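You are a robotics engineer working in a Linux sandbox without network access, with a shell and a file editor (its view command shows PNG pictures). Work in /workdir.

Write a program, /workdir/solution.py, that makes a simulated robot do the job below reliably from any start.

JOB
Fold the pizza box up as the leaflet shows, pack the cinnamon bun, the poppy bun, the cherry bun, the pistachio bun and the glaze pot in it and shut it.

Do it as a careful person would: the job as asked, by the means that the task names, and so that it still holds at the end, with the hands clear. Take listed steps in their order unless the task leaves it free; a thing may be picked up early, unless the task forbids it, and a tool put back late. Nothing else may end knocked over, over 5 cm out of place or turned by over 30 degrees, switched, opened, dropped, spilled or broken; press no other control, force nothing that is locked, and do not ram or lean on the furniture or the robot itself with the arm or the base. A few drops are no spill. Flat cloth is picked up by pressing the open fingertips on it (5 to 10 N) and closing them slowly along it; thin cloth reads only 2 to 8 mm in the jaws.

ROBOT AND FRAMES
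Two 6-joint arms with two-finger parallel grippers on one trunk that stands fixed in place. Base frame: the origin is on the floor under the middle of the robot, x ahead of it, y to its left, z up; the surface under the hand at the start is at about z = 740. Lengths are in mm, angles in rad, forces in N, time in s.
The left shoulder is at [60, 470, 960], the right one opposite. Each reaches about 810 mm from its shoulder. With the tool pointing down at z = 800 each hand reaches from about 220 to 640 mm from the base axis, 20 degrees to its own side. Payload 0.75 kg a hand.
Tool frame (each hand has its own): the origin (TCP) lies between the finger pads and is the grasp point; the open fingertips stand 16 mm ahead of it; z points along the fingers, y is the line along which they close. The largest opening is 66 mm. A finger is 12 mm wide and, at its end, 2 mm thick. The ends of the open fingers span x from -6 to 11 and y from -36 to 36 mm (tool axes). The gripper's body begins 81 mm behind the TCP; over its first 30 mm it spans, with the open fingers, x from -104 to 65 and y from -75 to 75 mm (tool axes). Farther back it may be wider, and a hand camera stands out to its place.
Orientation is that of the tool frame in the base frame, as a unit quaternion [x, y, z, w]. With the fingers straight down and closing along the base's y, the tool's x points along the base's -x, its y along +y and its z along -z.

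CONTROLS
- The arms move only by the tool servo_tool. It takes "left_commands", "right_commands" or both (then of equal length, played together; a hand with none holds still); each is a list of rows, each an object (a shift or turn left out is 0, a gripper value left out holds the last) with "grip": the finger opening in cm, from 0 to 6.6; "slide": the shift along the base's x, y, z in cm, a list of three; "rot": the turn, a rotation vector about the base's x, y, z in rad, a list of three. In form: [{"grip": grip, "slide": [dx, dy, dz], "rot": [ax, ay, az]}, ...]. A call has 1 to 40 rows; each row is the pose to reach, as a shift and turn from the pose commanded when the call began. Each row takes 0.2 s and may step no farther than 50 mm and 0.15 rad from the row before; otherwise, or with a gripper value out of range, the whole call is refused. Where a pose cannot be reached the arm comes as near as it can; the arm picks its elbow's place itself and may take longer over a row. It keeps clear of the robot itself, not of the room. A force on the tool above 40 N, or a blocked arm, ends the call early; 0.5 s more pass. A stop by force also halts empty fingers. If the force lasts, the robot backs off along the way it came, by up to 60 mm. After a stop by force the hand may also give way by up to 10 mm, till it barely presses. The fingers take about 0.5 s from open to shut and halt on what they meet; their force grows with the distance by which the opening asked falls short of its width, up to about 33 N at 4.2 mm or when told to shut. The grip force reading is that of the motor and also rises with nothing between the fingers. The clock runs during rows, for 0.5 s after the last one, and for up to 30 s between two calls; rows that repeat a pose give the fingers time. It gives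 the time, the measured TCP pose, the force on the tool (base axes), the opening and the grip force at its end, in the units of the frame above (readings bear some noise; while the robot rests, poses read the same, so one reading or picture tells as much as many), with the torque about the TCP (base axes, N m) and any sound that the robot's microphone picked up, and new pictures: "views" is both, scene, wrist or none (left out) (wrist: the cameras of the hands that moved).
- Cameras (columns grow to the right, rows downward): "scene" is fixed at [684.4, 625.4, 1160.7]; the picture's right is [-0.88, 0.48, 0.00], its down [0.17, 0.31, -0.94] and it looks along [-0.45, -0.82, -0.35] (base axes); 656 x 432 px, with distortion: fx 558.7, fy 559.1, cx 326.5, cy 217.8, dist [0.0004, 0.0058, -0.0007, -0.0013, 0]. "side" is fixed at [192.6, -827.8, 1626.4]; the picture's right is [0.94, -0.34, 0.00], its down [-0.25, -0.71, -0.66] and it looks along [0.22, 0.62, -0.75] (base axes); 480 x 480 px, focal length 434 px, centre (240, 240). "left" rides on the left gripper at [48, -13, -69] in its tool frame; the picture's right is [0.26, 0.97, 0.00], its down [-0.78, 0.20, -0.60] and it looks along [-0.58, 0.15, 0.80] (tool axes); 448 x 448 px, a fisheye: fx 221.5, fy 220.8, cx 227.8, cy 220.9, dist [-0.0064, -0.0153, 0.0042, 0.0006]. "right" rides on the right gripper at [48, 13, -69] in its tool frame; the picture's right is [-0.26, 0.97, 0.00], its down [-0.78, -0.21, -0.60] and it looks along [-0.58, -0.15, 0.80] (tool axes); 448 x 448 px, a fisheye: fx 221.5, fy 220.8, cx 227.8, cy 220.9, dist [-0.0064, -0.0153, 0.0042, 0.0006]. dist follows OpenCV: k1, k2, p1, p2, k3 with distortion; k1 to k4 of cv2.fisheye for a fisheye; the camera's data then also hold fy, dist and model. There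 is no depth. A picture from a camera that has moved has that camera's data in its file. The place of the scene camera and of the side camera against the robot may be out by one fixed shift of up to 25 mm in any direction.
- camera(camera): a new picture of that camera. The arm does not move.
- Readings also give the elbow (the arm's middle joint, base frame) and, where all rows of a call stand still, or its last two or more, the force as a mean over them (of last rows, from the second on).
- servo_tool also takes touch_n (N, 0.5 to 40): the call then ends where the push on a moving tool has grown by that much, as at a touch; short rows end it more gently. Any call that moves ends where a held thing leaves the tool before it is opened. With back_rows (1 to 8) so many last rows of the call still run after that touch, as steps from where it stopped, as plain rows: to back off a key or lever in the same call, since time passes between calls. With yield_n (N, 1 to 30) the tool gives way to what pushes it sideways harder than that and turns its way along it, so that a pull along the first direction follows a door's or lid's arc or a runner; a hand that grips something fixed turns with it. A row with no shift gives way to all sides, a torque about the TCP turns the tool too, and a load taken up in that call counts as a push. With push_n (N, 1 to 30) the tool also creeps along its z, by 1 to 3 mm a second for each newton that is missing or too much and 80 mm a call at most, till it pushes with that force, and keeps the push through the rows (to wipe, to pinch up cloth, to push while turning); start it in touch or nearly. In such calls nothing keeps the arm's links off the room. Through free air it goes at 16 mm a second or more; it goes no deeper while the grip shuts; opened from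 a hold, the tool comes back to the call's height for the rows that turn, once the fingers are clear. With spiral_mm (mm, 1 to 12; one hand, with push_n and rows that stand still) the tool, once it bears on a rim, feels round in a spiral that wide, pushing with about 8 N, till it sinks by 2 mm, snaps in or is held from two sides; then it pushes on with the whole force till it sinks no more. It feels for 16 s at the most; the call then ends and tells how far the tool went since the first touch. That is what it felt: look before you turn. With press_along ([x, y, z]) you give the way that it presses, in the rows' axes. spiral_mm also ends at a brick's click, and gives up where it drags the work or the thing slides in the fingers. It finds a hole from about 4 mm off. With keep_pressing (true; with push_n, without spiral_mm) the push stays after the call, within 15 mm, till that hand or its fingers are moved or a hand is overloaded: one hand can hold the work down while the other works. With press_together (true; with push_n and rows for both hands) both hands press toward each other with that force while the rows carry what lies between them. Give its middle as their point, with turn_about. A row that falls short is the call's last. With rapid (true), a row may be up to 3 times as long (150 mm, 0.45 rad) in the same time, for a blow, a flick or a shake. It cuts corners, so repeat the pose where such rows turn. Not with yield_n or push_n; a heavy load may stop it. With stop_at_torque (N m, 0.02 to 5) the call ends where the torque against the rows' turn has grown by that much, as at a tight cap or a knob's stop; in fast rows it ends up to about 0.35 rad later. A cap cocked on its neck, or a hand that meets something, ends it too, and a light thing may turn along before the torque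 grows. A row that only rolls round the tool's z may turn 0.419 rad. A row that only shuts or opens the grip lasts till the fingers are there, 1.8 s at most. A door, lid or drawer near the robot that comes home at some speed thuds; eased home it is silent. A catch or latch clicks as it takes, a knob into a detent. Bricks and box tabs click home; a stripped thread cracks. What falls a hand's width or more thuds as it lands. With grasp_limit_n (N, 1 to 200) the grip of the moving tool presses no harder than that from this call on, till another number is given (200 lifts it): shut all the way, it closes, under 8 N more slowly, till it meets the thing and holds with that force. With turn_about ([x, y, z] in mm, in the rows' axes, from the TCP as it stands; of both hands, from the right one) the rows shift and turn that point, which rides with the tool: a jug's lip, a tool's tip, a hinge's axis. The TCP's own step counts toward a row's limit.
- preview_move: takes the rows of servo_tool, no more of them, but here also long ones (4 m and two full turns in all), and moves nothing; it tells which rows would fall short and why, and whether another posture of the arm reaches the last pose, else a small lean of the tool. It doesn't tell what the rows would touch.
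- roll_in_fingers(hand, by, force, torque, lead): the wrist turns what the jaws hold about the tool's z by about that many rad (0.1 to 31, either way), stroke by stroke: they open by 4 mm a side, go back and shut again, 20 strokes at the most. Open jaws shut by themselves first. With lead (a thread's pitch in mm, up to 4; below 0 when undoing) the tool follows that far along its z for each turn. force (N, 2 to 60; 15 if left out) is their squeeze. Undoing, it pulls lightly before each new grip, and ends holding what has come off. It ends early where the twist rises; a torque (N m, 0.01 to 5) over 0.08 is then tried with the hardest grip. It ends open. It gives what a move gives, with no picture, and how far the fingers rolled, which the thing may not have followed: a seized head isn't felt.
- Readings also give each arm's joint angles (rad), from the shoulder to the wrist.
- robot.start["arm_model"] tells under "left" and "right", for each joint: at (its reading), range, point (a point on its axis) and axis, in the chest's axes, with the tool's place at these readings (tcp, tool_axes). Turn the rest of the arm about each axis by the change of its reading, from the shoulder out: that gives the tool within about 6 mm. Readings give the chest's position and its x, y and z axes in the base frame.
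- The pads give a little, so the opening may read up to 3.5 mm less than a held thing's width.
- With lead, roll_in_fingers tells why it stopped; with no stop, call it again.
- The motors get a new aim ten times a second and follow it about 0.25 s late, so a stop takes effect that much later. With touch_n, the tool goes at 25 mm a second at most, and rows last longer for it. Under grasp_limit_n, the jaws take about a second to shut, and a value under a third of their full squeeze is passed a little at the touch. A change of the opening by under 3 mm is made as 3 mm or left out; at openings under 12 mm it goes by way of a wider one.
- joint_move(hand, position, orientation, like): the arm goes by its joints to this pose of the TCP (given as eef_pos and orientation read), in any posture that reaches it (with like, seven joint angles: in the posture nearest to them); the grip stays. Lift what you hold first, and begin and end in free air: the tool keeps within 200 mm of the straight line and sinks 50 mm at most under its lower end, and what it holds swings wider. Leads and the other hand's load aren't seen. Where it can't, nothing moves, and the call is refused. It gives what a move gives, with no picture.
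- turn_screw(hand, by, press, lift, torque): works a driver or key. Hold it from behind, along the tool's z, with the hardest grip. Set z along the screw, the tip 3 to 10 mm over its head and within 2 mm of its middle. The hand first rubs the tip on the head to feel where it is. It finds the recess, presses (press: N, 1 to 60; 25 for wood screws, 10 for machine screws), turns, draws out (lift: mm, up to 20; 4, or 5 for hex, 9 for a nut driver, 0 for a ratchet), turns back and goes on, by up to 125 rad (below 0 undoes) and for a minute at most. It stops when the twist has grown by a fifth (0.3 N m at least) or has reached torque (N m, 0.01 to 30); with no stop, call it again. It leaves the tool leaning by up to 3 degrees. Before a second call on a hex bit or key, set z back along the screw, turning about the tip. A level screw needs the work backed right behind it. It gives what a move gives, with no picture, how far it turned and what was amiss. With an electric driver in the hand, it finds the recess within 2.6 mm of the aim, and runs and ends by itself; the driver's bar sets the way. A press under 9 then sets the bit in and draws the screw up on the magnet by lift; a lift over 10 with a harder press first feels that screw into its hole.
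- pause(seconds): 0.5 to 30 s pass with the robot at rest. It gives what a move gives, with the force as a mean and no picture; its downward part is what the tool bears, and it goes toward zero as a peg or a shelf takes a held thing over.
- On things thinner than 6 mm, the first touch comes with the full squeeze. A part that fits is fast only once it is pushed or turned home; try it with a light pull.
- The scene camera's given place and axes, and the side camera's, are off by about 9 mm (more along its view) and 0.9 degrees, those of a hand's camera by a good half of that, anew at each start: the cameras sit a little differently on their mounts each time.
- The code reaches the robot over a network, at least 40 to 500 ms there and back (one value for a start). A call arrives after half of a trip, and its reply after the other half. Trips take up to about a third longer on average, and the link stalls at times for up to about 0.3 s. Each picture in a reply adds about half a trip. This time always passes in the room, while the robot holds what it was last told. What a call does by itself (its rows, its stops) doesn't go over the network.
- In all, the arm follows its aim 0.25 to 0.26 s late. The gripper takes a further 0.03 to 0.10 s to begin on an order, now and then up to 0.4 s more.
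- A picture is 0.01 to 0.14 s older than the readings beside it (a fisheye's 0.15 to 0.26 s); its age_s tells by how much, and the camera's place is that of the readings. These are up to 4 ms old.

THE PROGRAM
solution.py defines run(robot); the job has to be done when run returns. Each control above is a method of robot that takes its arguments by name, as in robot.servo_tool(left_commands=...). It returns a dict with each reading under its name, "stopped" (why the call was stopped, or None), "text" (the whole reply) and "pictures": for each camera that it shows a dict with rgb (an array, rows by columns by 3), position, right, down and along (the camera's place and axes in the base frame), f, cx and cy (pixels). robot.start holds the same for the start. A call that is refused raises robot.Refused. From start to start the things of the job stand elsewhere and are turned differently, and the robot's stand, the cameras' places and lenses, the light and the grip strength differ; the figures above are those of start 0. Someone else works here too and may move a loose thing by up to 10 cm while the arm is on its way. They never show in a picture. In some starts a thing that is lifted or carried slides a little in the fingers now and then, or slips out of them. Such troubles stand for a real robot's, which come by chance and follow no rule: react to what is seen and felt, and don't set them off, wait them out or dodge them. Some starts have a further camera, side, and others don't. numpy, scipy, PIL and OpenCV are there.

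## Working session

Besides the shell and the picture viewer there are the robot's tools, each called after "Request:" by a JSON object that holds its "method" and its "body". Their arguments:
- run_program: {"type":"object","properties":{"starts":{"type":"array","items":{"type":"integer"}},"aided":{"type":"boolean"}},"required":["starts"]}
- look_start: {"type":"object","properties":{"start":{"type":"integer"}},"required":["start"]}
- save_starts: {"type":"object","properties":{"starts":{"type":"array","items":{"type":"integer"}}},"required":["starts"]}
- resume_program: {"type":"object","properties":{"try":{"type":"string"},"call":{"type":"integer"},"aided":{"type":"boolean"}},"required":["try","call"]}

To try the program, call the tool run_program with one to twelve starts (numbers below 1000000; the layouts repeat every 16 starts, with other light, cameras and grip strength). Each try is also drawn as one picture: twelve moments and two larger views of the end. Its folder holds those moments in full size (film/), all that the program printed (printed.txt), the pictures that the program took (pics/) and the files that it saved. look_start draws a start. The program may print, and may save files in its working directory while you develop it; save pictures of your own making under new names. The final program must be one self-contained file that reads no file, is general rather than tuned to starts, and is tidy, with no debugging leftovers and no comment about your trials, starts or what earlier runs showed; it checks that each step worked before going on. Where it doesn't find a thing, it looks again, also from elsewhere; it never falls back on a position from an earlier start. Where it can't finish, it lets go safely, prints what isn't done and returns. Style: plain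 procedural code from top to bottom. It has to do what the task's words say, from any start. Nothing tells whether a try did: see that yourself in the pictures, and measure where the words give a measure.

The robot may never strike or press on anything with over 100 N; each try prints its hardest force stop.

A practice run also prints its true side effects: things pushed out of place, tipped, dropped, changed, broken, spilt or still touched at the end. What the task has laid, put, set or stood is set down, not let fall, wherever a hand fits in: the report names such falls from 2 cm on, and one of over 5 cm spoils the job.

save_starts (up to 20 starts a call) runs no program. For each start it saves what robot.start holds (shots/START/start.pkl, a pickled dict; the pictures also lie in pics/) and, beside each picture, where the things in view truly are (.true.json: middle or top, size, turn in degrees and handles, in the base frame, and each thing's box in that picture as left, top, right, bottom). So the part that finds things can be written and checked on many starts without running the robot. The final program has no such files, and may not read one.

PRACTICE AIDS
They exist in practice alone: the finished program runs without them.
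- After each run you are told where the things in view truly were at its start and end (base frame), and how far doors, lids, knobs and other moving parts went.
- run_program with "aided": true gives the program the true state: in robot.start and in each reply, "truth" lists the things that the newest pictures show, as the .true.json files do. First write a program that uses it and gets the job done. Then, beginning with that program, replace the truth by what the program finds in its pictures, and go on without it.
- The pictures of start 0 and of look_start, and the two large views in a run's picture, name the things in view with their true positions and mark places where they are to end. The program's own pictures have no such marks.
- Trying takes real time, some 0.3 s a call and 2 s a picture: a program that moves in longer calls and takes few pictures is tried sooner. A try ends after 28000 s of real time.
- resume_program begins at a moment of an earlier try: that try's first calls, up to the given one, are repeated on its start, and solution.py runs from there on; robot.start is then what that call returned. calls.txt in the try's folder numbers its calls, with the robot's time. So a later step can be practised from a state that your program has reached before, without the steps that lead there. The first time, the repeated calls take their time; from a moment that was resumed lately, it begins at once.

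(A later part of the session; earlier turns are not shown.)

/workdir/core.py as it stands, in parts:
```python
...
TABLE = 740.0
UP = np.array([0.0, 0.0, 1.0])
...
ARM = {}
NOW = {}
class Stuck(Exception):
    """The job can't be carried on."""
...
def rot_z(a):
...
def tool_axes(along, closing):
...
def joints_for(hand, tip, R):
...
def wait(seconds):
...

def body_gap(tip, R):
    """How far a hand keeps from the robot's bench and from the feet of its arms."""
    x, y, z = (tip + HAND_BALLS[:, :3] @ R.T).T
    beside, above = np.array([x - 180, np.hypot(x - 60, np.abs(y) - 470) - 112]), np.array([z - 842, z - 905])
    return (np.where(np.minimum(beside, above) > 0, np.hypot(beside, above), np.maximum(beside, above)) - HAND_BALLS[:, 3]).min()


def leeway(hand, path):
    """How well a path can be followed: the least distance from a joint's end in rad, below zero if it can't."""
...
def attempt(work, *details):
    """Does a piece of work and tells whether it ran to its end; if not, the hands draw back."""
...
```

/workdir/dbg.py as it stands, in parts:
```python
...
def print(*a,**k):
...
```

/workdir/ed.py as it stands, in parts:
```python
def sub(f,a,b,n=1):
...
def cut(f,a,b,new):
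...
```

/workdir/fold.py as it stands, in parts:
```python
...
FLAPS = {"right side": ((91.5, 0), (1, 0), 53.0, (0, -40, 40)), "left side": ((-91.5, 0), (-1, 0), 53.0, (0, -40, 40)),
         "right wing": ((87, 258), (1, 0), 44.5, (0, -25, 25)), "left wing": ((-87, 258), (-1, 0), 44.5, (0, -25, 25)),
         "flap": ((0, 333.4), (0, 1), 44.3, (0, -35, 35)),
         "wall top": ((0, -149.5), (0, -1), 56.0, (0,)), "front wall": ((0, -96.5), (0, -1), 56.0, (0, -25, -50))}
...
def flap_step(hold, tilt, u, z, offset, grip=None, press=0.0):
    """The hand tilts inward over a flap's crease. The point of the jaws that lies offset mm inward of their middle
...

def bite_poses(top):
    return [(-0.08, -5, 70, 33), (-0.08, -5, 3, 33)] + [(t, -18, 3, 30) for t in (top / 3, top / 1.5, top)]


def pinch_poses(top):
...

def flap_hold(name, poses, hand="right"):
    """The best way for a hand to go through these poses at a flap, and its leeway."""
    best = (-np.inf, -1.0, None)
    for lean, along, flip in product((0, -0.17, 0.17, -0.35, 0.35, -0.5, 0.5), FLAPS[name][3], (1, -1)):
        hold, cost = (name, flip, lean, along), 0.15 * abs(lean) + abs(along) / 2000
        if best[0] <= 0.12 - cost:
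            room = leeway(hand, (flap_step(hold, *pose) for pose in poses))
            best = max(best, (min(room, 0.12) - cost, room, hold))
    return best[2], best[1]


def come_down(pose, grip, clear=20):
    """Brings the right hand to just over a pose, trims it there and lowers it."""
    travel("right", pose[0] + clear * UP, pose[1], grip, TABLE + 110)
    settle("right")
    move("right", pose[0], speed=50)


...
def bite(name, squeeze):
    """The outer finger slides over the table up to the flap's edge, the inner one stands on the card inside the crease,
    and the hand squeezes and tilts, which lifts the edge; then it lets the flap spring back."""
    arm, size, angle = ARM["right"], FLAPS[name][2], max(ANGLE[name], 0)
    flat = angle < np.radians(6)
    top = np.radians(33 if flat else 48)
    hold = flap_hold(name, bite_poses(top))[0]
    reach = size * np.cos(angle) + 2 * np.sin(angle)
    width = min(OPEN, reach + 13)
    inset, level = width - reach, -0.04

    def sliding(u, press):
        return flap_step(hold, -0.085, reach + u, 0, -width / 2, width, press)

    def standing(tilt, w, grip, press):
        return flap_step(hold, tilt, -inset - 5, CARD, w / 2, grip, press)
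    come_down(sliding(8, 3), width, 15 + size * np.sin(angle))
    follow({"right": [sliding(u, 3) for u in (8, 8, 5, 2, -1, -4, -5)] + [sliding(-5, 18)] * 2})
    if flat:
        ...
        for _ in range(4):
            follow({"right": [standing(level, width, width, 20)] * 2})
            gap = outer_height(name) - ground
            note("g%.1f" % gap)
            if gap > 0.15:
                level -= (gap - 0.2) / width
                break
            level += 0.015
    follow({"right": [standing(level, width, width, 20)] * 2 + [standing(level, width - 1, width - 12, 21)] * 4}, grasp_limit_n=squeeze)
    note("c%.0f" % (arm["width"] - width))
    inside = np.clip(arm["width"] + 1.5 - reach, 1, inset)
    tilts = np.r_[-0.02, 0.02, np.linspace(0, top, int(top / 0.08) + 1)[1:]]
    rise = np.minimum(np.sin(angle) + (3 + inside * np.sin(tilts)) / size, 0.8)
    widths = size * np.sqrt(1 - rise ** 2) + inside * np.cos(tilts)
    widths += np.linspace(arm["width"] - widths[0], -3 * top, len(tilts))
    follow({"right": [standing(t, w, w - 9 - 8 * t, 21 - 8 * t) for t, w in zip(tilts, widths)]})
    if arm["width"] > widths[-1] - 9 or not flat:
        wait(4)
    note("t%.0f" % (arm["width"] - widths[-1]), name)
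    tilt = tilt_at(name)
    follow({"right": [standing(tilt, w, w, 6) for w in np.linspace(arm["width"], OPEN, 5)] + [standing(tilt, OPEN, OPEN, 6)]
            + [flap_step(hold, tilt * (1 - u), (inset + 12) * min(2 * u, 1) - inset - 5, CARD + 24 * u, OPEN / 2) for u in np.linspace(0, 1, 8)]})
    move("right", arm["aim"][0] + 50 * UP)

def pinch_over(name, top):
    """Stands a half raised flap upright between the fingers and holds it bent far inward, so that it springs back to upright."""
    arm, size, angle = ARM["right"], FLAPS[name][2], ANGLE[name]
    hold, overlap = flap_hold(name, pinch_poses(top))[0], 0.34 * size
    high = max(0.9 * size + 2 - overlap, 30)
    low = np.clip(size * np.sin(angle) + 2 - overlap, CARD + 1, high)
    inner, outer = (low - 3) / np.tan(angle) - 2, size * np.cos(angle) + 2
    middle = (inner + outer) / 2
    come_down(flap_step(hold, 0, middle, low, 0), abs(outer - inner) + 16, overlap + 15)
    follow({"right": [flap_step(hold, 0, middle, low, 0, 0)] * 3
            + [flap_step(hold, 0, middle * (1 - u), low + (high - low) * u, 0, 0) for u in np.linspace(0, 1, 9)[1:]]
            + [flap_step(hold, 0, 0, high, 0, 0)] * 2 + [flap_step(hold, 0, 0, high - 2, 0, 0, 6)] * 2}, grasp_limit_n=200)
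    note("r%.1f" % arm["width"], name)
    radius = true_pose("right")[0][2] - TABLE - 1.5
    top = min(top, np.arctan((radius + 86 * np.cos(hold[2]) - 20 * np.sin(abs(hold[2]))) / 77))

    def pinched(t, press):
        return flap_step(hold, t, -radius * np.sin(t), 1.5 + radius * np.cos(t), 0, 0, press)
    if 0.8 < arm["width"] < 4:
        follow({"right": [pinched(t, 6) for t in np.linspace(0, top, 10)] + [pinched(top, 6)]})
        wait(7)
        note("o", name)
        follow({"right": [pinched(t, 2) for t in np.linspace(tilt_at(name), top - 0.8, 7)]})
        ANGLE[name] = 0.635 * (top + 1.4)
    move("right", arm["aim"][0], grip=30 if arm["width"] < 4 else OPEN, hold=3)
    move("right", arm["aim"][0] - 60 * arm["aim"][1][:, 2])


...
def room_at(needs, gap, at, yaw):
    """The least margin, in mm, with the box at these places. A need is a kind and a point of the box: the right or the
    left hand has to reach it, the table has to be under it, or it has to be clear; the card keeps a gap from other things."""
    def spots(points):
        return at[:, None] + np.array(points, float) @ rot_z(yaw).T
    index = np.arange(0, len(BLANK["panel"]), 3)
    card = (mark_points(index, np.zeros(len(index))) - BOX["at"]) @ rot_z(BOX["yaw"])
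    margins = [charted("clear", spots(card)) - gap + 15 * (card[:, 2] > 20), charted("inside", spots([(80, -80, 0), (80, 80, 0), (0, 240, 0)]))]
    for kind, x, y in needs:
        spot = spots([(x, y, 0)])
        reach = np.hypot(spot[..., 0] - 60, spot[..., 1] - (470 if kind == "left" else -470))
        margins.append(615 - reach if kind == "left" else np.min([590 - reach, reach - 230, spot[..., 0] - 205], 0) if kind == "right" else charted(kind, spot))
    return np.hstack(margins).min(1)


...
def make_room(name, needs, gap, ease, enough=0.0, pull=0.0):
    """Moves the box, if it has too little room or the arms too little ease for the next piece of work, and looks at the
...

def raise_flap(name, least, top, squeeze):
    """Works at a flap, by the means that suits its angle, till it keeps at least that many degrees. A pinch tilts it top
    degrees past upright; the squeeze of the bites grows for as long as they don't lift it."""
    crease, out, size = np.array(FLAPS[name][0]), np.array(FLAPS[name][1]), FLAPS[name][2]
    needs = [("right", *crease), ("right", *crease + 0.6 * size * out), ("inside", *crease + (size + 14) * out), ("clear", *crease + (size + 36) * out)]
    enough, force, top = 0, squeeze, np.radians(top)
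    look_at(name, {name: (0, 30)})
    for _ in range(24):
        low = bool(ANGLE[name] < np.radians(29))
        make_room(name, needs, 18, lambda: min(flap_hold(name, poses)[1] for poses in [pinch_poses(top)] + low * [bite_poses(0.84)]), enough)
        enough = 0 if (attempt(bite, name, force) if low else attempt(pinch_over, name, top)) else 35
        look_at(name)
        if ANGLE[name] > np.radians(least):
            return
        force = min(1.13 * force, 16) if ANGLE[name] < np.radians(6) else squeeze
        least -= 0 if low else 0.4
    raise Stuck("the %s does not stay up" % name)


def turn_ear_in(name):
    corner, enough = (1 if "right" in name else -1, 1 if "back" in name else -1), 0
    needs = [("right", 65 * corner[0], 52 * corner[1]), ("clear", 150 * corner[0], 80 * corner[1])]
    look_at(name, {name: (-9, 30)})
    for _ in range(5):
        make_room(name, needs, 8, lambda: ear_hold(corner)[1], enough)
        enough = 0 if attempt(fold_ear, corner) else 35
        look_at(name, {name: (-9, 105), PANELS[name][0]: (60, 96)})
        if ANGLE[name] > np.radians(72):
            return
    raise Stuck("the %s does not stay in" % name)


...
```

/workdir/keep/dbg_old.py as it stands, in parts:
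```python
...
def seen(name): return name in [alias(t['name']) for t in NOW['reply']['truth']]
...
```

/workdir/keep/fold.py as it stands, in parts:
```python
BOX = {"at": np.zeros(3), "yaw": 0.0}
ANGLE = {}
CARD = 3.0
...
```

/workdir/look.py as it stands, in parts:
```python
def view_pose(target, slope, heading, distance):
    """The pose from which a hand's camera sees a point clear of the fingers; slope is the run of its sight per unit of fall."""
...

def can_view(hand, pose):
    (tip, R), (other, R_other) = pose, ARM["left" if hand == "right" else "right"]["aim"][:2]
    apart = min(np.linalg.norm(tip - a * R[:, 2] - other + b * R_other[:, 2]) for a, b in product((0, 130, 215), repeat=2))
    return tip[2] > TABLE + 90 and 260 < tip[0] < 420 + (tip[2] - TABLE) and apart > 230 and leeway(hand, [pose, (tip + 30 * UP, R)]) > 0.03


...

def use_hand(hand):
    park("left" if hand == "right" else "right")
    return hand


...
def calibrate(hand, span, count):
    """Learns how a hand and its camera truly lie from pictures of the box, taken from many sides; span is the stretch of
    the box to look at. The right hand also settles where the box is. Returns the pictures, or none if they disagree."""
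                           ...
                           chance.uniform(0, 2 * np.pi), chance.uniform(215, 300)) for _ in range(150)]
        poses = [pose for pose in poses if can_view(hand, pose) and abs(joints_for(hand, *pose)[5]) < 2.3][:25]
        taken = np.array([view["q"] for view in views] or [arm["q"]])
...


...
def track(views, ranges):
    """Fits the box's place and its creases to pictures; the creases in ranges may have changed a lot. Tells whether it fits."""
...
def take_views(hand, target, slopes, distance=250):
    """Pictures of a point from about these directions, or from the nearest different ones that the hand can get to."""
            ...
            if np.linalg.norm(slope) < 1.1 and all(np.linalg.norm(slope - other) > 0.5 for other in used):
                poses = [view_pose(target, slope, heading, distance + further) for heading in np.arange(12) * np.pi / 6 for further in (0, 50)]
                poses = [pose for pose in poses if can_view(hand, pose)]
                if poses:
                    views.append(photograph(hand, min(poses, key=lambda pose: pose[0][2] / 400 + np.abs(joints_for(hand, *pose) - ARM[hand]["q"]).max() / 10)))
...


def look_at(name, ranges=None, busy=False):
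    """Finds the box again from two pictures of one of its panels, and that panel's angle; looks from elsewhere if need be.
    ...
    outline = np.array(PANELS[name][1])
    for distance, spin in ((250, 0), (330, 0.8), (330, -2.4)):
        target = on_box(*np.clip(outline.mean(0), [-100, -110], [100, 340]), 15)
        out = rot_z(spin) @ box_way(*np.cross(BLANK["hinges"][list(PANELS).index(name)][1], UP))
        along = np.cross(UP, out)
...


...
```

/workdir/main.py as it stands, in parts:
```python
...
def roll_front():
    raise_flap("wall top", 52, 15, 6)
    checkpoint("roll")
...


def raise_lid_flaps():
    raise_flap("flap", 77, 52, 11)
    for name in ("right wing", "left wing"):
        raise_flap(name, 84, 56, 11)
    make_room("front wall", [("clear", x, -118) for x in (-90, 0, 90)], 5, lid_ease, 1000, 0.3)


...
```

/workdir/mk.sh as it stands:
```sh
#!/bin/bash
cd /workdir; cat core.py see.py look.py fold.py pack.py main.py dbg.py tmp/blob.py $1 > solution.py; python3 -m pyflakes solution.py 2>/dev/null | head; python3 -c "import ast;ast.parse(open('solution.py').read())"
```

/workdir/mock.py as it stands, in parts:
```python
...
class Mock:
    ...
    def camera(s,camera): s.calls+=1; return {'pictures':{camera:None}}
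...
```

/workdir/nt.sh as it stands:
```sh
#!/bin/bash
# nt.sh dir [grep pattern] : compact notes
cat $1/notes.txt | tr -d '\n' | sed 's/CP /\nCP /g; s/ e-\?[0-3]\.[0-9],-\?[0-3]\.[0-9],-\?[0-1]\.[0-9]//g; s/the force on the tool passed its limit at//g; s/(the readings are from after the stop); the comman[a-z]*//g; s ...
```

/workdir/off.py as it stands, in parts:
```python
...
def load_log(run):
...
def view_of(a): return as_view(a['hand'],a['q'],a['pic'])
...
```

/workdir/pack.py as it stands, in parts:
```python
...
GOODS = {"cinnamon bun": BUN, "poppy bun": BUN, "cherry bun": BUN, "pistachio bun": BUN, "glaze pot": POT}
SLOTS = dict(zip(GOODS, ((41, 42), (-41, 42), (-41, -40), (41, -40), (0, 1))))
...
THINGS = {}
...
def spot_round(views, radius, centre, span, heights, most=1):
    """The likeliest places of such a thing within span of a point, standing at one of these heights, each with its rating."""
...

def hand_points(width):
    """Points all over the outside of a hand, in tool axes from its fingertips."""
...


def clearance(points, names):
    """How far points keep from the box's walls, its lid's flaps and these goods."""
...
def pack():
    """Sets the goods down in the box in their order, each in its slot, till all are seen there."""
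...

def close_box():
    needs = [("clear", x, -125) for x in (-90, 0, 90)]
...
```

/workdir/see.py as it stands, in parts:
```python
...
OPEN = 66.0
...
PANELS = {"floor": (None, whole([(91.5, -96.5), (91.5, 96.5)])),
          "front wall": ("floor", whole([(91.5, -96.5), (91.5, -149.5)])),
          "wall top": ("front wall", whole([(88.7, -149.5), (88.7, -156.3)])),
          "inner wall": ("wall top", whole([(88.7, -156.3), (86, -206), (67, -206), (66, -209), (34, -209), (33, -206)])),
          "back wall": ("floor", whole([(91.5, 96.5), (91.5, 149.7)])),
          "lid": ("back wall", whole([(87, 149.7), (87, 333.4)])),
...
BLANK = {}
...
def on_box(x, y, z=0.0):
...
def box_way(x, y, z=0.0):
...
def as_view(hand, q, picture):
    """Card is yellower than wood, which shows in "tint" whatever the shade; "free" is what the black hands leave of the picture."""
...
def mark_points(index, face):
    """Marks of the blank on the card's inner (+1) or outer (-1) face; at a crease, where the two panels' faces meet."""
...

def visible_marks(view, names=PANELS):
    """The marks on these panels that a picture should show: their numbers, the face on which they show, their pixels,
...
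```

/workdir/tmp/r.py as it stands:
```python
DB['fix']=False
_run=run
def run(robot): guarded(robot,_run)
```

```bash
cd /workdir && ./nt.sh runs/078_start103 "CP raise_lid" | cut -c1-900; ./nt.sh runs/078_start99 "CP raise_lid" | cut -c1-900; ./nt.sh runs/078_start117 "CP turn" | cut -c1-500; for d in runs/07[57]_*; do ./nt.sh $d | grep -o ".\{50\}SHORT.\{50\}"; done; cat runs/078_start103/printed.txt | head; cat mock.py
```

```text
CP raise_lid_flaps call 469 t=1064 box 369,-158 y168 |f 2(0) g0.2 c-2 t-15=19 |f 15(15) c-1 t0=79 |f 42(42) r1.8=89 o=143 |f 86(84) |rw 2(0) [room -68,-0.36>41 to 438,-150 y180] | SHORT ['stopped in row 9 (right hand):  40 N '] |rw 2(0) SHORT ['stopped in row 9 (right hand):  40 N '] |rw 2(0) SHORT ['stopped in row 9 (right hand):  40 N '] |rw 2(0) g0.4 c-8 t-14=12 |rw 13(12) c-7 t-2=62 |rw 33(32) r1.8=89 o=146 |rw 87(86) |lw 3(1) g-0.2 g0.8 c0 t-13=17 |lw 18(17) c-1 t-4=70 |lw 36(36) r1.8=89 o=144 |lw 86(85) [room 63,0.09>4 to 330,-78 y180] | [room 6,0.32>4 to 330,-78 y180] 
CP raise_lid_flaps call 435 t=985 box 324,-137 y180 |f 2(0) g0.2 c-0 t-12=18 |f 17(16) c0 t0=82 |f 46(45) r1.9=89 o=143 |f 86(84) |rw 2(0) [room -50,-0.56>42 to 414,-84 y180] | g0.6 c-4 t-2=43 |rw 24(22) SHORT ['stopped in row 9 (right hand):  40 N '] |rw 24(22) c-9 t-1=74 |rw 42(41) r1.9=88 o=146 |rw 88(86) |lw 2(1) f99/2 g0.7 c-3 t-14=10 |lw 11(10) c-1 t-5=60 |lw 32(30) r2.0=89 o=144 |lw 86(85) f100/2 [room 34,0.16>8 to 300,-54 y180] | f88/7 [room 8,0.20>8 to 300,-54 y180] 
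CP turn_ears_in call 214 t=500 box 433,-299 y182 |rfe -1(-1) SHORT ['stopped in row 2 (right hand):  40 N '] |rfe 78(77) rs 77(76) |lfe -1(-1) e143/85 |lfe 85(84) ls 83(82) |lbe -2(-1) e144/85 |lbe 84(84) ls 83(82) |rbe -0(-1) e146/83 |rbe 85(86) rs 83(82) 
27/79/84/86 135:22/40/79/84/86 145:22/40/79/81/86 SHORT ['stopped in row 6 (right hand):  40 N '] |l 90(3
 y174 |f 3(0) [room -21,0.10>41 to 330,-162 y180] SHORT ["right hand meet the robot's body; short by 7.0 
3.0 mm an"] | [room -21,0.10>41 to 330,-162 y180] SHORT ["right hand meet the robot's body; short by 7.0 
=16 |f 16(16) [room -21,0.12>40 to 330,-150 y180] SHORT ["right hand meet the robot's body; short by 4.0 
3.0 mm an"] | [room -21,0.12>40 to 330,-150 y180] SHORT ["right hand meet the robot's body; short by 5.0 
=81 |f 46(45) [room -21,0.12>40 to 330,-144 y180] SHORT ["right hand meet the robot's body; short by 6.0 
7.0 mm an"] | [room -22,0.12>40 to 330,-150 y180] SHORT ["right hand meet the robot's body; short by 7.0 
84) |rw 7(0) [room -96,-0.31>43 to 414,-342 y180] SHORT ["right hand meet the robot's body; short by 9.0 
7:92/66/14 F21:92/66/20 F28:92/66/23 F24:91/74/13 SHORT ['stopped in row 2 (left hand):  40 N '] |fw 53(5
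t=1780 box 298,-53 y182 | f93/2 lift:0/9/84/86/86 SHORT ['right hand meet the other arm; short by 16.0 mm
and meet the other arm; short by 17.0 mm and 0.'] SHORT ['right hand meet the other arm; short by 6.0 mm 
nd meet the other arm; short by 5.0 mm and 0.01'] SHORT ['left hand meet the other arm; short by 29.0 mm 
 to 438,-276 y180] | g0.2 c-0 t-13=7 |ls 7(7) c-0 SHORT ['stopped in row 13 (right hand):  40 N '] |ls 20
s_in call 287 t=686 box 406,-283 y184 |rfe -1(-1) SHORT ['stopped in row 2 (right hand):  40 N '] |rfe 79
42 to 444,-168 y180] | g0.7 c-6 t-7=36 |rw 18(17) SHORT ['stopped in row 9 (right hand):  40 N '] |rw 19(
 . w45.9 g0.5 .  [pop r 0.051 l0.42] . w46.0 g0.4 SHORT ['right hand out of reach, approached as far as t
2 |rs 1(0) [room -28,-0.57>21 to 402,-288 y182] | SHORT ['stopped in row 9 (right hand):  40 N '] |rs 0(0
3:92/57/28 F17:92/56/36 F18:92/60/30 F23:91/65/24 SHORT ['stopped in row 2 (left hand):  40 N '] |fw 53(5
 F2:98/52/14 F5:93/51/14 F8:96/52/16 F19:97/52/20 SHORT ['stopped in row 4 (left hand):  40 N '] |fw 56(5
378,-204 y180] | r1.9=90 o=142 |lw 85(84) r1.8=90 SHORT ['stopped in row 11 (right hand):  47 N '] |lw 84
84/7 [room 13,0.46>46 to 348,-204 y180] | r1.8=90 SHORT ['stopped in row 11 (right hand):  43 N '] |lw 85
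84) [room 11,-0.02>40 to 318,-198 y180] | r1.8=90 SHORT ['stopped in row 11 (right hand):  42 N '] |lw 85
-0 w45.9 g0.5 .  [gla r 0.053 l0.42] . w41.5 g8.1 SHORT ['right hand out of reach, approached as far as t
# mock.py run [failrate seed]: kinematic dry run of the whole chain from a run's 'sides' checkpoint
import sys,glob,pickle,zlib,inspect,random,time
src=''.join(open('/workdir/'+f).read() for f in ('core.py','see.py','look.py','fold.py','pack.py','main.py'))
exec(compile(src,'all','exec'))
np.set_printoptions(precision=1,suppress=True,linewidth=200)
def note(tag,what=None):
    if tag[:1]=='[' or tag in('NOREACH','REFUSED') or tag.startswith('SHORT'): print(tag,end=' ')
def checkpoint(tag): pass
d=sorted(glob.glob('/workdir/runs/%s*'%sys.argv[1]))[0]; FAIL=float(sys.argv[2]) if len(sys.argv)>2 else 0; random.seed(int(sys.argv[3]) if len(sys.argv)>3 else 0)
a,b,c,ch,g,u=pickle.loads(zlib.decompress(list(pickle.load(open(d+'/cp.pkl','rb')).values())[0][1]))
TRUTH=pickle.load(open(d+'/log.pkl','rb'))[-1]['truth']; lay=int(d.split('start')[-1])%16
ST=pickle.load(open('/workdir/shots/%d/start.pkl'%lay,'rb'))
import json
T={}
for f in glob.glob('/workdir/shots/%d/pics/*.true.json'%lay):
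    j=json.load(open(f)); T.update({t['name']:t for t in (j if isinstance(j,list) else j['things'])})
REAL={k:np.r_[T[k]['centre'][:2],TABLE+10] for k in GOODS}; TA=dict(ANGLE)
def stack(): return {f.function:f.frame for f in inspect.stack(0)}
class Mock:
    class Refused(Exception): pass
    start=ST
    def __init__(s):
        s.pose={h:(np.array(ST[h+'_eef_pos'],float),Rotation.from_quat(ST[h+'_orientation']).as_matrix()) for h in('left','right')}; s.w={'left':66,'right':66}; s.calls=0; s.t=0; s.q={h:np.array(ST[h+'_joint angles']) for h in s.w}
    def reply(s,text='',stopped=None):
        s.calls+=1; r={'text':text,'stopped':stopped,'time_s':s.t}
        for h,(p,R) in s.pose.items():
            q=inverse(h,p+TIP*R[:,2],R)
            if q is None or (q<JOINT_LO-.02).any() or (q>JOINT_HI+.02).any(): r['text']+='\n'+h+' hand out of reach'; print('OOR',[k for k in stack()][4:7],end=' '); q=s.q[h][[0,1,3,4,5,6]]; t,R=forward(h,q); s.pose[h]=(t-TIP*R[:,2],R)
            else: s.q[h]=np.insert(q+joint_lag(h,q,ARM[h]['side']),2,0)
            t,R=forward(h,s.q[h][[0,1,3,4,5,6]])
            r.update({h+'_joint angles':s.q[h],h+'_grip_width':s.w[h],h+'_eef_pos':t-TIP*R[:,2],h+'_orientation':Rotation.from_matrix(R).as_quat(),h+'_force':[0,0,0],h+'_gripper_force':0})
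        return r
    def servo_tool(s,**k):
        S=stack(); text=''; gap=99
        for h in s.w:
            rows=k.get(h+'_commands')
            if rows:
                assert len(rows)<=40; last=(np.zeros(3),np.eye(3))
                for r in rows:
                    cur=(np.array(r['slide'])*10,turn(r['rot'])); assert np.linalg.norm(cur[0]-last[0])<=50 and np.linalg.norm(turn_between(last[1],cur[1]))<=.15 and 0<=r['grip']<=6.6; last=cur; RR=cur[1]@s.pose[h][1]; gap=min(gap,body_gap(s.pose[h][0]+cur[0]+TIP*RR[:,2],RR))
                p,R=s.pose[h]; s.pose[h]=(p+cur[0],cur[1]@R); s.t+=.2*len(rows)+.5
                s.w[h]=max(10*r['grip']+12*('bite' in S and r['grip']<6),39 if 'carry' in S else 9 if ('stroke_home' in S or 'swing_lid' in S and h=='left') else 2)
        if gap<-4: print('BODY%.0f'%gap,[k for k in S][4:7],end=' ')
        if random.random()<FAIL: print('STOP@',[k for k in S][4:6],end=' '); return s.reply('stopped in row 1','force')
        if 'stroke_home' in S and k.get('grasp_limit_n')==9: text='heard: click click'
        return s.reply(text)
    def pause(s,seconds):
        S=stack(); s.t+=seconds
        if seconds>3:
            for f in ('bite','pinch_over'):
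                if f in S: n=S[f].f_locals['name']; TA[n]=np.radians(min(np.degrees(TA[n])+18,40) if f=='bite' else 87 if n!='wall top' else 60)
            if 'fold_ear' in S: TA[S['turn_ear_in'].f_locals['name']]=1.4
            if 'crease_front' in S: TA['front wall']=.6
            if 'crease_back_wall' in S: TA['back wall']=.37
            if 'shut_lid' in S and 'swing_lid' not in S: TA['back wall']=TA['lid']=np.pi/2
        return s.reply()
    def joint_move(s,hand,position,orientation,like): s.pose[hand]=(np.array(position),Rotation.from_quat(orientation).as_matrix()); return s.reply()
    def camera(s,camera): s.calls+=1; return {'pictures':{camera:None}}
def as_view(hand,q,p): return {'hand':hand,'q':q}
def track(views,ranges):
    if NOW['clicks']>=2: TA.update({n:np.pi/2 for n in PANELS if 'front' in n or 'side' in n or n in family('wall top')})
    ANGLE.update(TA); print('|%d'%len(views),*[''.join(w[0] for w in n.split())+'%.0f'%np.degrees(TA[n]) for n in ranges],end=' '); return True
def find_box():
    use_hand('right'); BOX.update(b); CHART.update({k:np.float32(v) for k,v in ch.items()})
def calibrate(hand,span,count): return [1]
def spot_round(views,radius,centre,span,heights,most=1):
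    S=stack()
    if 'set_down' in S: REAL[S['carry'].f_locals['name']]=np.array(centre)
    if span<10: return [max([(.8-np.linalg.norm(f-centre)/100,f) for n,f in REAL.items()],key=lambda a:a[0])]
    return [(.8,f) for n,f in REAL.items() if GOODS[n]==radius and np.abs(f-centre)[:2].max()<span] or [(0,np.array(centre))]
def filling(view,foot): return np.array([FILLINGS.get(n,(0,0,0)) for n,f in REAL.items() if f is foot][0])
m=Mock(); t0=time.time(); run(m); print('\nEND layout',lay,'calls',m.calls,'t %.0f cpu %.0f'%(m.t,time.time()-t0),'box',BOX['at'],'%.0f'%np.degrees(BOX['yaw']))
```

```bash
cd /workdir
cat > tmp/e.py <<'E'
from ed import *
# hand points move to core
s=open('pack.py').read(); a=s.index('def hand_points'); b=s.index('def clearance'); hp=s[a:b]
open('pack.py','w').write(s[:a]+s[b:])
sub('core.py','def body_gap(tip, R):',hp+'def body_gap(tip, R):')
cut('fold.py','def flap_hold(','def come_down','''def flap_gap(steps, width):
    """How far the hand keeps from the lid's raised flap in these steps."""
    x, y, z = np.concatenate([(tip + hand_points(width) @ R.T - BOX["at"]) @ rot_z(BOX["yaw"]) for tip, R, _, _ in steps]).T
    return np.max([np.abs(x) - 80, np.abs(y - 335) - 4, z - 47], axis=0).min()


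def flap_hold(name, poses, hand="right", most_lean=1.0):
    """The best way for a hand to go through these poses at a flap, and its leeway; more lean than wanted counts as less leeway."""
    best = (-np.inf, -1.0, None)
    for lean, along, flip in product((0, -0.17, 0.17, -0.35, 0.35, -0.5, 0.5), FLAPS[name][3], (1, -1)):
        hold, cost, unwanted = (name, flip, lean, along), 0.15 * abs(lean) + abs(along) / 2000, 0.085 * (abs(lean) > most_lean)
        if best[0] <= 0.12 - cost - unwanted:
            steps = [flap_step(hold, *pose) for pose in poses]
            room = min(leeway(hand, steps), 0.12, (flap_gap(steps, 2 * poses[0][3]) - 2) / 50 if "wing" in name else 1) - unwanted
            best = max(best, (room - cost, room, hold))
    return best[2], best[1]


def bite_hold(name, top):
    return flap_hold(name, [(-0.08, -5, 70, 33), (-0.08, -5, 3, 33)] + [(t, -18, 3, 30) for t in (top / 3, top / 1.5, top)], most_lean=0)


def pinch_hold(name, top):
    bending = [(t, -r * np.sin(t), r * np.cos(t), 0) for t, r in ((0, 28), (top / 2, 28), (top, 28), (top - 0.8, 85))]
    return flap_hold(name, [(0, 25, 65, 0), (0, 25, 10, 0)] + bending, most_lean=0.4)


''')
cut('fold.py','def bite_poses','def flap_gap','')
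sub('fold.py','hold = flap_hold(name, bite_poses(top))[0]','hold = bite_hold(name, top)[0]')
sub('fold.py','flap_hold(name, pinch_poses(top))[0], 0.34','pinch_hold(name, top)[0], 0.34')
sub('fold.py','''    inset, level = width - reach, -0.04
''','''    inset, level, weight = width - reach, -0.04 + min(angle / 4, 0.05) * (not flat), max(21, 1.65 * squeeze)
''')
sub('fold.py','''    def standing(tilt, w, grip, press):
        return flap_step(hold, tilt, -inset - 5, CARD, w / 2, grip, press)''','''    def standing(tilt, w, grip, press=weight):
        return flap_step(hold, tilt, -inset - 5, CARD, w / 2, grip, press)''')
sub('fold.py','[standing(level, width, width, 20)] * 2 + [standing(level, width - 1, width - 12, 21)] * 4}','[standing(level, width, width)] * 2 + [standing(level, width - 1, width - 12)] * 4}')
sub('fold.py','''    inside = np.clip(arm["width"] + 1.5 - reach, 1, inset)
''','''    inside = np.clip(arm["width"] + 1.5 - reach, 1, inset)
    if not flat and inside < min(8, inset - 3):
        raise Hindered  # the standing finger has slid to the crease, which would trap it
''')
sub('fold.py','w - 9 - 8 * t, 21 - 8 * t)','w - 9 - 8 * t, weight - 8 * t)')
cut('fold.py','def raise_flap(','def turn_ear_in','''def raise_flap(name, least, top, squeeze, half=29):
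    """Works at a flap till it keeps at least that many degrees: with bites up to the angle half, then with pinches, which
    tilt it top degrees past upright. The squeeze of the bites grows while they don't lift it and drops if they slip."""
    crease, out, size = np.array(FLAPS[name][0]), np.array(FLAPS[name][1]), FLAPS[name][2]
    needs = [("right", *crease), ("right", *crease + 0.6 * size * out), ("inside", *crease + (size + 14) * out), ("clear", *crease + (size + 36) * out)]
    enough, force, top = 0, squeeze, np.radians(top)
    look_at(name, {name: (0, 30 if ANGLE[name] < 0.2 else 105)})
    for _ in range(24):
        if ANGLE[name] > np.radians(least):
            return
        low = ANGLE[name] < np.radians(half)
        make_room(name, needs, 18, lambda: min(pinch_hold(name, top)[1], bite_hold(name, 0.84)[1] if low else 1), enough)
        done = attempt(bite, name, force) if low else attempt(pinch_over, name, top)
        look_at(name)
        force = min(1.13 * force, 16) if ANGLE[name] < np.radians(6) else squeeze if done else 0.85 * min(force, squeeze)
        enough, least = 0 if done else 35, least if low else least - 0.4
    raise Stuck("the %s does not stay up" % name)


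''')
sub('main.py','raise_flap("wall top", 52, 15, 6)','raise_flap("wall top", 52, 15, 6, 37)')
sub('main.py','''    raise_flap("flap", 77, 52, 11)
    for name in ("right wing", "left wing"):
        raise_flap(name, 84, 56, 11)
''','''    raise_flap("flap", 78, 52, 11)
    for name in ("right wing", "left wing"):
        raise_flap(name, 84.4, 56, 11)
    raise_flap("flap", 76, 52, 11)
''')
E
python3 tmp/e.py; cat ed.py; grep -n "raise_flap(" main.py
```

```text
def sub(f,a,b,n=1):
    s=open(f).read(); assert s.count(a)>=1,(f,a); open(f,'w').write(s.replace(a,b) if n==0 else s.replace(a,b,n))
def cut(f,a,b,new):
    s=open(f).read(); i=s.index(a); j=s.index(b,i) if b else len(s); open(f,'w').write(s[:i]+new+s[j:])
5:        raise_flap(name, 80, 52, 11)
14:    raise_flap("wall top", 52, 15, 6, 37)
20:    raise_flap("flap", 78, 52, 11)
22:        raise_flap(name, 84.4, 56, 11)
23:    raise_flap("flap", 76, 52, 11)
```

```bash
cd /workdir && cat > tmp/e.py <<'E'
from ed import *
sub('see.py','def visible_marks(','''def card_points():
    """Points along all the card's edges and creases."""
    return mark_points(np.arange(len(BLANK["panel"])), np.zeros(len(BLANK["panel"])))


def visible_marks(''')
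sub('fold.py','''    index = np.arange(0, len(BLANK["panel"]), 3)
    card = (mark_points(index, np.zeros(len(index))) - BOX["at"]) @ rot_z(BOX["yaw"])
''','''    card = (card_points()[::3] - BOX["at"]) @ rot_z(BOX["yaw"])
''')
cut('look.py','def can_view','def use_hand','''def over_card():
    """A height at which a hand passes over the box."""
    return max(TABLE + 130, card_points()[:, 2].max() + 40)


def view_poses(hand, poses):
    """Those of the poses that a hand can take up, clear of the box and of the other hand."""
    (other, R_other), card = ARM["left" if hand == "right" else "right"]["aim"][:2], card_points()

    def possible(tip, R):
        lowest = card[np.linalg.norm(card[:, :2] - tip[:2], axis=1) < 170, 2].max(initial=TABLE + 60) + 30
        apart = min(np.linalg.norm(tip - a * R[:, 2] - other + b * R_other[:, 2]) for a, b in product((0, 130, 215), repeat=2))
        return tip[2] > lowest and 260 < tip[0] < 420 + (tip[2] - TABLE) and apart > 230 and leeway(hand, [(tip, R), (tip + 30 * UP, R)]) > 0.03
    return [pose for pose in poses if possible(*pose)]


def photograph(hand, pose=None):
    if pose:
        attempt(travel, hand, *pose, OPEN, over_card())
    wait(0.6)
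    return as_view(hand, ARM[hand]["q"], NOW["robot"].camera(camera=hand)["pictures"][hand])


def park(hand):
    place = np.array([340, 400, TABLE + 220] if hand == "left" else [340, -480, max(TABLE + 220, over_card())])
    for _ in range(3):
        if np.linalg.norm(ARM[hand]["aim"][0] - place) > 1:
            attempt(travel, hand, place, tool_axes(-UP, (0, 1, 0)), None, over_card())


''')
sub('look.py','poses = [pose for pose in poses if can_view(hand, pose) and abs(joints_for(hand, *pose)[5]) < 2.3][:25]','poses = [pose for pose in view_poses(hand, poses) if abs(joints_for(hand, *pose)[5]) < 2.3][:25]')
sub('look.py','''                poses = [view_pose(target, slope, heading, distance + further) for heading in np.arange(12) * np.pi / 6 for further in (0, 50)]
                poses = [pose for pose in poses if can_view(hand, pose)]
''','''                poses = view_poses(hand, [view_pose(target, slope, heading, distance + further) for heading in np.arange(12) * np.pi / 6 for further in (0, 50)])
''')
cut('pack.py','def close_box',None,'''def goods_in_sight():
    """Tells, from high over the front wall, whether the lid leaves the goods to be seen."""
    views = take_views(use_hand("right"), on_box(0, 0), [box_way(0, 0.15)], 350)
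    rates = [spot_round(views, GOODS[name], foot, 30, [foot[2]])[0][0] for name, foot in THINGS.items() if views]
    note("sight %s" % np.round(100 * np.array(rates)))
    return sum(rate > 0.45 for rate in rates) > 1


def close_box():
    needs = [("clear", x, -125) for x in (-90, 0, 90)]
    look_at("front wall", {})
    for _ in range(4):
        if ANGLE["back wall"] < 0.2:
            make_room("front wall", needs, 5, lid_ease, -15)
        attempt(shut_lid)
        ANGLE.update({"back wall": 0.75, "lid": 0.35})  # as high as the lid may have sprung back
        if goods_in_sight():
            look_at("lid", {"back wall": (0, 75), "lid": (-6, 60)})
            continue
        ANGLE.update({name: np.pi / 2 for name in PANELS if name != "floor"})
        note("", ("look", "floor"))
        views = take_views("right", on_box(0, -40, 50), (box_way(0.7, -0.3), box_way(-0.7, -0.3)))
        if views and track(views, {"lid": (66, 93)}) and ANGLE["back wall"] + ANGLE["lid"] > np.radians(175):
            return
    raise Stuck("the lid does not stay shut")
''')
sub('look.py','''    for distance, spin in ((250, 0), (330, 0.8), (330, -2.4)):
        target = on_box(*np.clip(outline.mean(0), [-100, -110], [100, 340]), 15)
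''','''    for distance, spin in ((250, 0), (330, 0.8), (330, -2.4)):
        target = on_box(*np.clip(outline.mean(0), [-100, -110], [100, 340]), over_card() - TABLE - 115)
''')
E
python3 tmp/e.py; grep -n can_view *.py | grep -v solution
cat > tmp/t.py <<'E'
exec(open('/workdir/off.py').read())
def note(*a): pass
exec(open('/workdir/fold.py').read()); exec(open('/workdir/pack.py').read())
for run in ('078_start112','078_start99','078_start117','078_start103','077_start102','077_start104'):
    L=load_log(run)
    for x in L[-2:]:
        ARM['right']['cal']=x['cal']; BOX.update(at=x['box'][0],yaw=x['box'][1]); v=view_of(x)
        print(run,[round(100*spot_round([v],GOODS[n],on_box(*SLOTS[n],3),30,[TABLE+3])[0][0]) for n in GOODS])
E
python3 tmp/t.py
```

```text
078_start112 [72, 71, 68, 70, 97]
078_start112 [72, 65, 71, 76, 97]
078_start99 [6, 6, 8, 10, -14]
078_start99 [13, 6, 6, 13, -17]
078_start117 [8, 17, 13, 11, -19]
078_start117 [23, 6, 9, 20, -21]
078_start103 [5, 11, 7, 7, -17]
078_start103 [13, 4, 5, 12, -18]
077_start102 [6, 9, 8, 11, -16]
077_start102 [17, 7, 8, 16, -16]
077_start104 [6, 8, 8, 5, -16]
077_start104 [16, 7, 11, 15, -16]
```

```bash
cd /workdir && python3 - <<'E'
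from ed import *
sub('mock.py',"    if span<10:","    if 'goods_in_sight' in S: return [(.7*(TA['lid']<1),centre)]\n    if span<10:")
E
(timeout 500 python3 mock.py 078_start112 2>&1 | tail -3) & (timeout 500 python3 mock.py 078_start103 0.004 3 2>&1 | tail -3); wait; ./mk.sh tmp/r.py
```

```text
|2 rs0 |2 rs18 |2 rs36 |2 rs87 |2 ls0 |2 ls18 |2 ls36 |2 ls87 |2 rfe0 |2 rfe80 rs87 |2 lfe0 |2 lfe80 ls87 |2 lbe0 |2 lbe80 ls87 |2 rbe0 |2 rbe80 rs87 |2 wt0 |2 wt18 |2 wt36 |2 wt40 |2 wt60 [room -89,-1.00>16 to 348,-138 y180] |2 [room 16,0.12>16 to 348,-138 y180] |2 |2 fw90 |2 f0 |2 f18 |2 f36 |2 f87 |2 rw0 [room -50,-0.35>50 to 456,-120 y180] STOP@ ['travel', 'slide_box'] SHORT ['stopped in row 1'] |2 [room -50,-0.35>50 to 456,-120 y180] |2 |2 rw18 |2 rw36 |2 rw87 |2 lw0 [room 50,0.03>50 to 456,-120 y180] |2 lw18 [room 50,0.03>50 to 456,-120 y180] |2 lw36 |2 lw87 |2 f87 [room 46,0.09>4 to 330,-78 y180] |2 [room 4,0.12>4 to 330,-78 y180] [cin r 0.099 l0.30] [pop l 0.048 l0.42] [che l 0.061 l0.42] [pis l 0.094 l0.00] [gla l 0.109 l-0.30] |2 |2 |2 bw21 l0 |2 l90 
END layout 7 calls 699 t 1323 cpu 37 box [330. -78. 740.] 180
|2 rs0 [room -8,0.10>42 to 396,-240 y186] |2 |2 rs18 |2 rs36 |2 rs87 |2 ls0 |2 ls18 |2 ls36 |2 ls87 |2 rfe0 |2 rfe80 rs87 |2 lfe0 |2 lfe80 ls87 |2 lbe0 |2 lbe80 ls87 |2 rbe0 |2 rbe80 rs87 |2 wt0 |2 wt18 |2 wt36 |2 wt40 |2 wt60 [room -63,-1.00>18 to 330,-150 y180] |2 [room 18,0.10>18 to 330,-150 y180] |2 |2 fw90 |2 f0 |2 f18 |2 f36 |2 f87 |2 rw0 [room -62,-0.53>54 to 408,-384 y180] |2 |2 rw18 |2 rw36 |2 rw87 |2 lw0 [room 38,-0.07>45 to 408,-240 y180] |2 [room 45,0.03>45 to 408,-240 y180] |2 lw18 [room 45,0.03>45 to 408,-240 y180] |2 lw36 [room 45,0.03>51 to 408,-150 y180] |2 |2 lw87 |2 f87 [room 56,0.07>4 to 300,-90 y180] |2 [room 4,0.12>4 to 300,-90 y180] [cin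 r 0.110 l0.15] [pop r 0.065 l0.42] [che l 0.061 l-0.42] [pis l 0.094 l0.00] [gla l 0.109 l-0.30] |2 |2 |2 bw21 l0 |2 l90 
END layout 0 calls 712 t 1299 cpu 54 box [300. -90. 740.] 180
```

```bash
cd /workdir && cat > tmp/t.py <<'E'
exec(open('/workdir/off.py').read())
def note(*a): pass
exec(open('/workdir/fold.py').read()); exec(open('/workdir/pack.py').read())
ARM['right']={'cal':np.zeros(15)}
for name in ('left wing','right wing'):
  print(name,'bite lean/ease | pinch lean/ease ; columns x=330..480')
  for y in range(-60,-400,-55):
    s=''
    for x in range(330,481,30):
        BOX.update(at=np.array([x,y,TABLE]),yaw=np.pi); b=bite_hold(name,.84); p=pinch_hold(name,np.radians(56))
        s+=' %2d%+.1f/%+.2f|%2d%+.1f/%+.2f '%(b[0][1],b[0][2],b[1],p[0][1],p[0][2],p[1])
    print(y,s.replace('0.','.'))
BOX.update(at=np.array([408,-240,TABLE]),yaw=np.pi)
for f in (1,-1):
  for p in [(-0.08, -5, 70, 33), (-0.08, -5, 3, 33)] + [(t, -18, 3, 30) for t in (.28,.56,.84)]: print(f,np.round(joints_for('right',*flap_step(('left wing',f,0,0),*p)[:2]),2).tolist())
E
python3 tmp/t.py
```

```text
left wing bite lean/ease | pinch lean/ease ; columns x=330..480
-60  -1+.0/+.07|-1+.3/+.12  -1+.0/+.04|-1+.3/+.12  -1+.0/+.03|-1+.3/+.12  -1+.0/+.03|-1+.3/+.12  -1+.0/+.04|-1+.2/+.12  -1+.0/+.06|-1+.2/+.12 
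-115  -1+.2/+.03|-1+.3/+.12  -1+.2/+.03|-1+.3/+.12  -1+.2/+.03|-1+.3/+.12  -1+.2/+.03|-1+.3/+.12  -1+.2/+.03|-1+.3/+.12  -1+.2/+.03|-1+.3/+.12 
-170  -1+.2/+.03|-1+.5/+.03   1+.3/+.03|-1+.5/+.03   1+.3/+.03|-1+.5/+.03   1+.3/+.03|-1+.5/+.03   1+.3/+.03|-1+.5/+.03   1+.3/+.03|-1+.3/+.12 
-225   1+.3/+.03|-1+.5/+.03   1+.3/+.03|-1+.5/+.03   1+.3/+.03|-1+.5/+.03   1+.3/+.03|-1+.5/+.03   1+.3/+.03|-1+.5/+.03   1+.3/+.03|-1+.5/+.03 
-280   1+.2/+.03| 1+.3/-.11   1+.2/+.01| 1+.3/-.11   1+.3/+.03| 1+.3/-.11   1+.3/+.03| 1+.3/-.11   1+.3/+.03| 1+.3/-.11   1+.2/+.02| 1+.3/-.07 
-335   1+.0/+.04| 1+.3/-.07   1+.2/+.03| 1+.3/-.07   1+.2/+.03| 1+.3/-.07   1+.2/+.03| 1+.3/-.07   1+.2/+.03| 1+.3/-.07   1+.0/+.03| 1+.3/-.07 
-390   1+.0/+.07| 1+.3/-.07   1+.0/+.04| 1+.3/-.07   1+.0/+.03| 1+.3/-.07   1+.0/+.03| 1+.3/-.07   1+.0/+.05| 1+.2/+.01   1+.0/+.06| 1+.2/+.01 
right wing bite lean/ease | pinch lean/ease ; columns x=330..480
-60   1+.0/-.53| 1+.0/-.43   1+.0/-.23| 1+.0/-.13   1+.0/+.07| 1+.0/+.12   1+.0/+.12| 1+.0/+.12   1+.0/+.12|-1+.0/+.12   1+.0/+.12|-1+.0/+.04 
-115   1+.0/-.53| 1+.0/-.43   1+.0/-.23| 1+.0/-.13   1+.0/+.04| 1+.0/+.12   1+.0/+.09| 1+.0/+.12   1+.0/+.12| 1+.0/+.12   1+.0/+.12|-1+.0/+.06 
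-170   1+.0/-.53| 1+.0/-.43   1+.0/-.23| 1+.0/-.13   1+.0/-.02| 1+.0/+.12   1+.0/+.04| 1+.0/+.12   1+.0/+.09| 1+.0/+.12   1+.0/+.12|-1+.0/+.09 
-225   1+.0/-.53| 1+.0/-.43   1+.0/-.23| 1+.0/-.13  -1+.0/-.05|-1+.0/+.12  -1+.0/+.01| 1+.0/+.12  -1+.0/+.07| 1+.0/+.12   1+.0/+.12| 1+.0/+.09 
-280   1+.0/-.53| 1+.0/-.43   1+.0/-.23| 1+.0/-.13  -1+.0/+.01| 1+.0/+.12   1+.0/+.05| 1+.0/+.12   1+.0/+.11| 1+.0/+.12   1+.0/+.12| 1+.0/+.08 
-335   1+.0/-.53| 1+.0/-.43   1+.0/-.23| 1+.0/-.13   1+.0/+.06| 1+.0/+.12   1+.0/+.11| 1+.0/+.12   1+.0/+.12| 1+.0/+.12   1+.0/+.12| 1+.0/+.06 
-390   1+.0/-.53| 1+.0/-.43   1+.0/-.23| 1+.0/-.13   1+.0/+.07| 1+.0/+.12   1+.0/+.12| 1+.0/+.12   1+.0/+.12| 1+.0/+.12   1+.0/+.12| 1+.3/+.09 
1 [-0.07, 0.61, 1.48, -0.01, 1.13, 1.51]
1 [-0.07, 0.74, 1.5, -0.01, 0.98, 1.51]
1 [-0.08, 0.51, 1.95, 0.06, 0.4, 1.44]
1 [-0.1, 0.45, 2.19, 2.37, 0.07, -0.89]
1 [-0.11, 0.49, 2.37, 2.98, 0.56, -1.51]
-1 [-0.05, 0.61, 1.48, -0.0, 1.13, -1.62]
-1 [-0.05, 0.74, 1.5, -0.0, 0.98, -1.62]
-1 [-0.06, 0.51, 1.95, 0.05, 0.4, -1.67]
-1 [-0.07, 0.45, 2.19, 2.52, 0.07, 2.13]
-1 [-0.09, 0.49, 2.37, 3.02, 0.56, 1.62]
```

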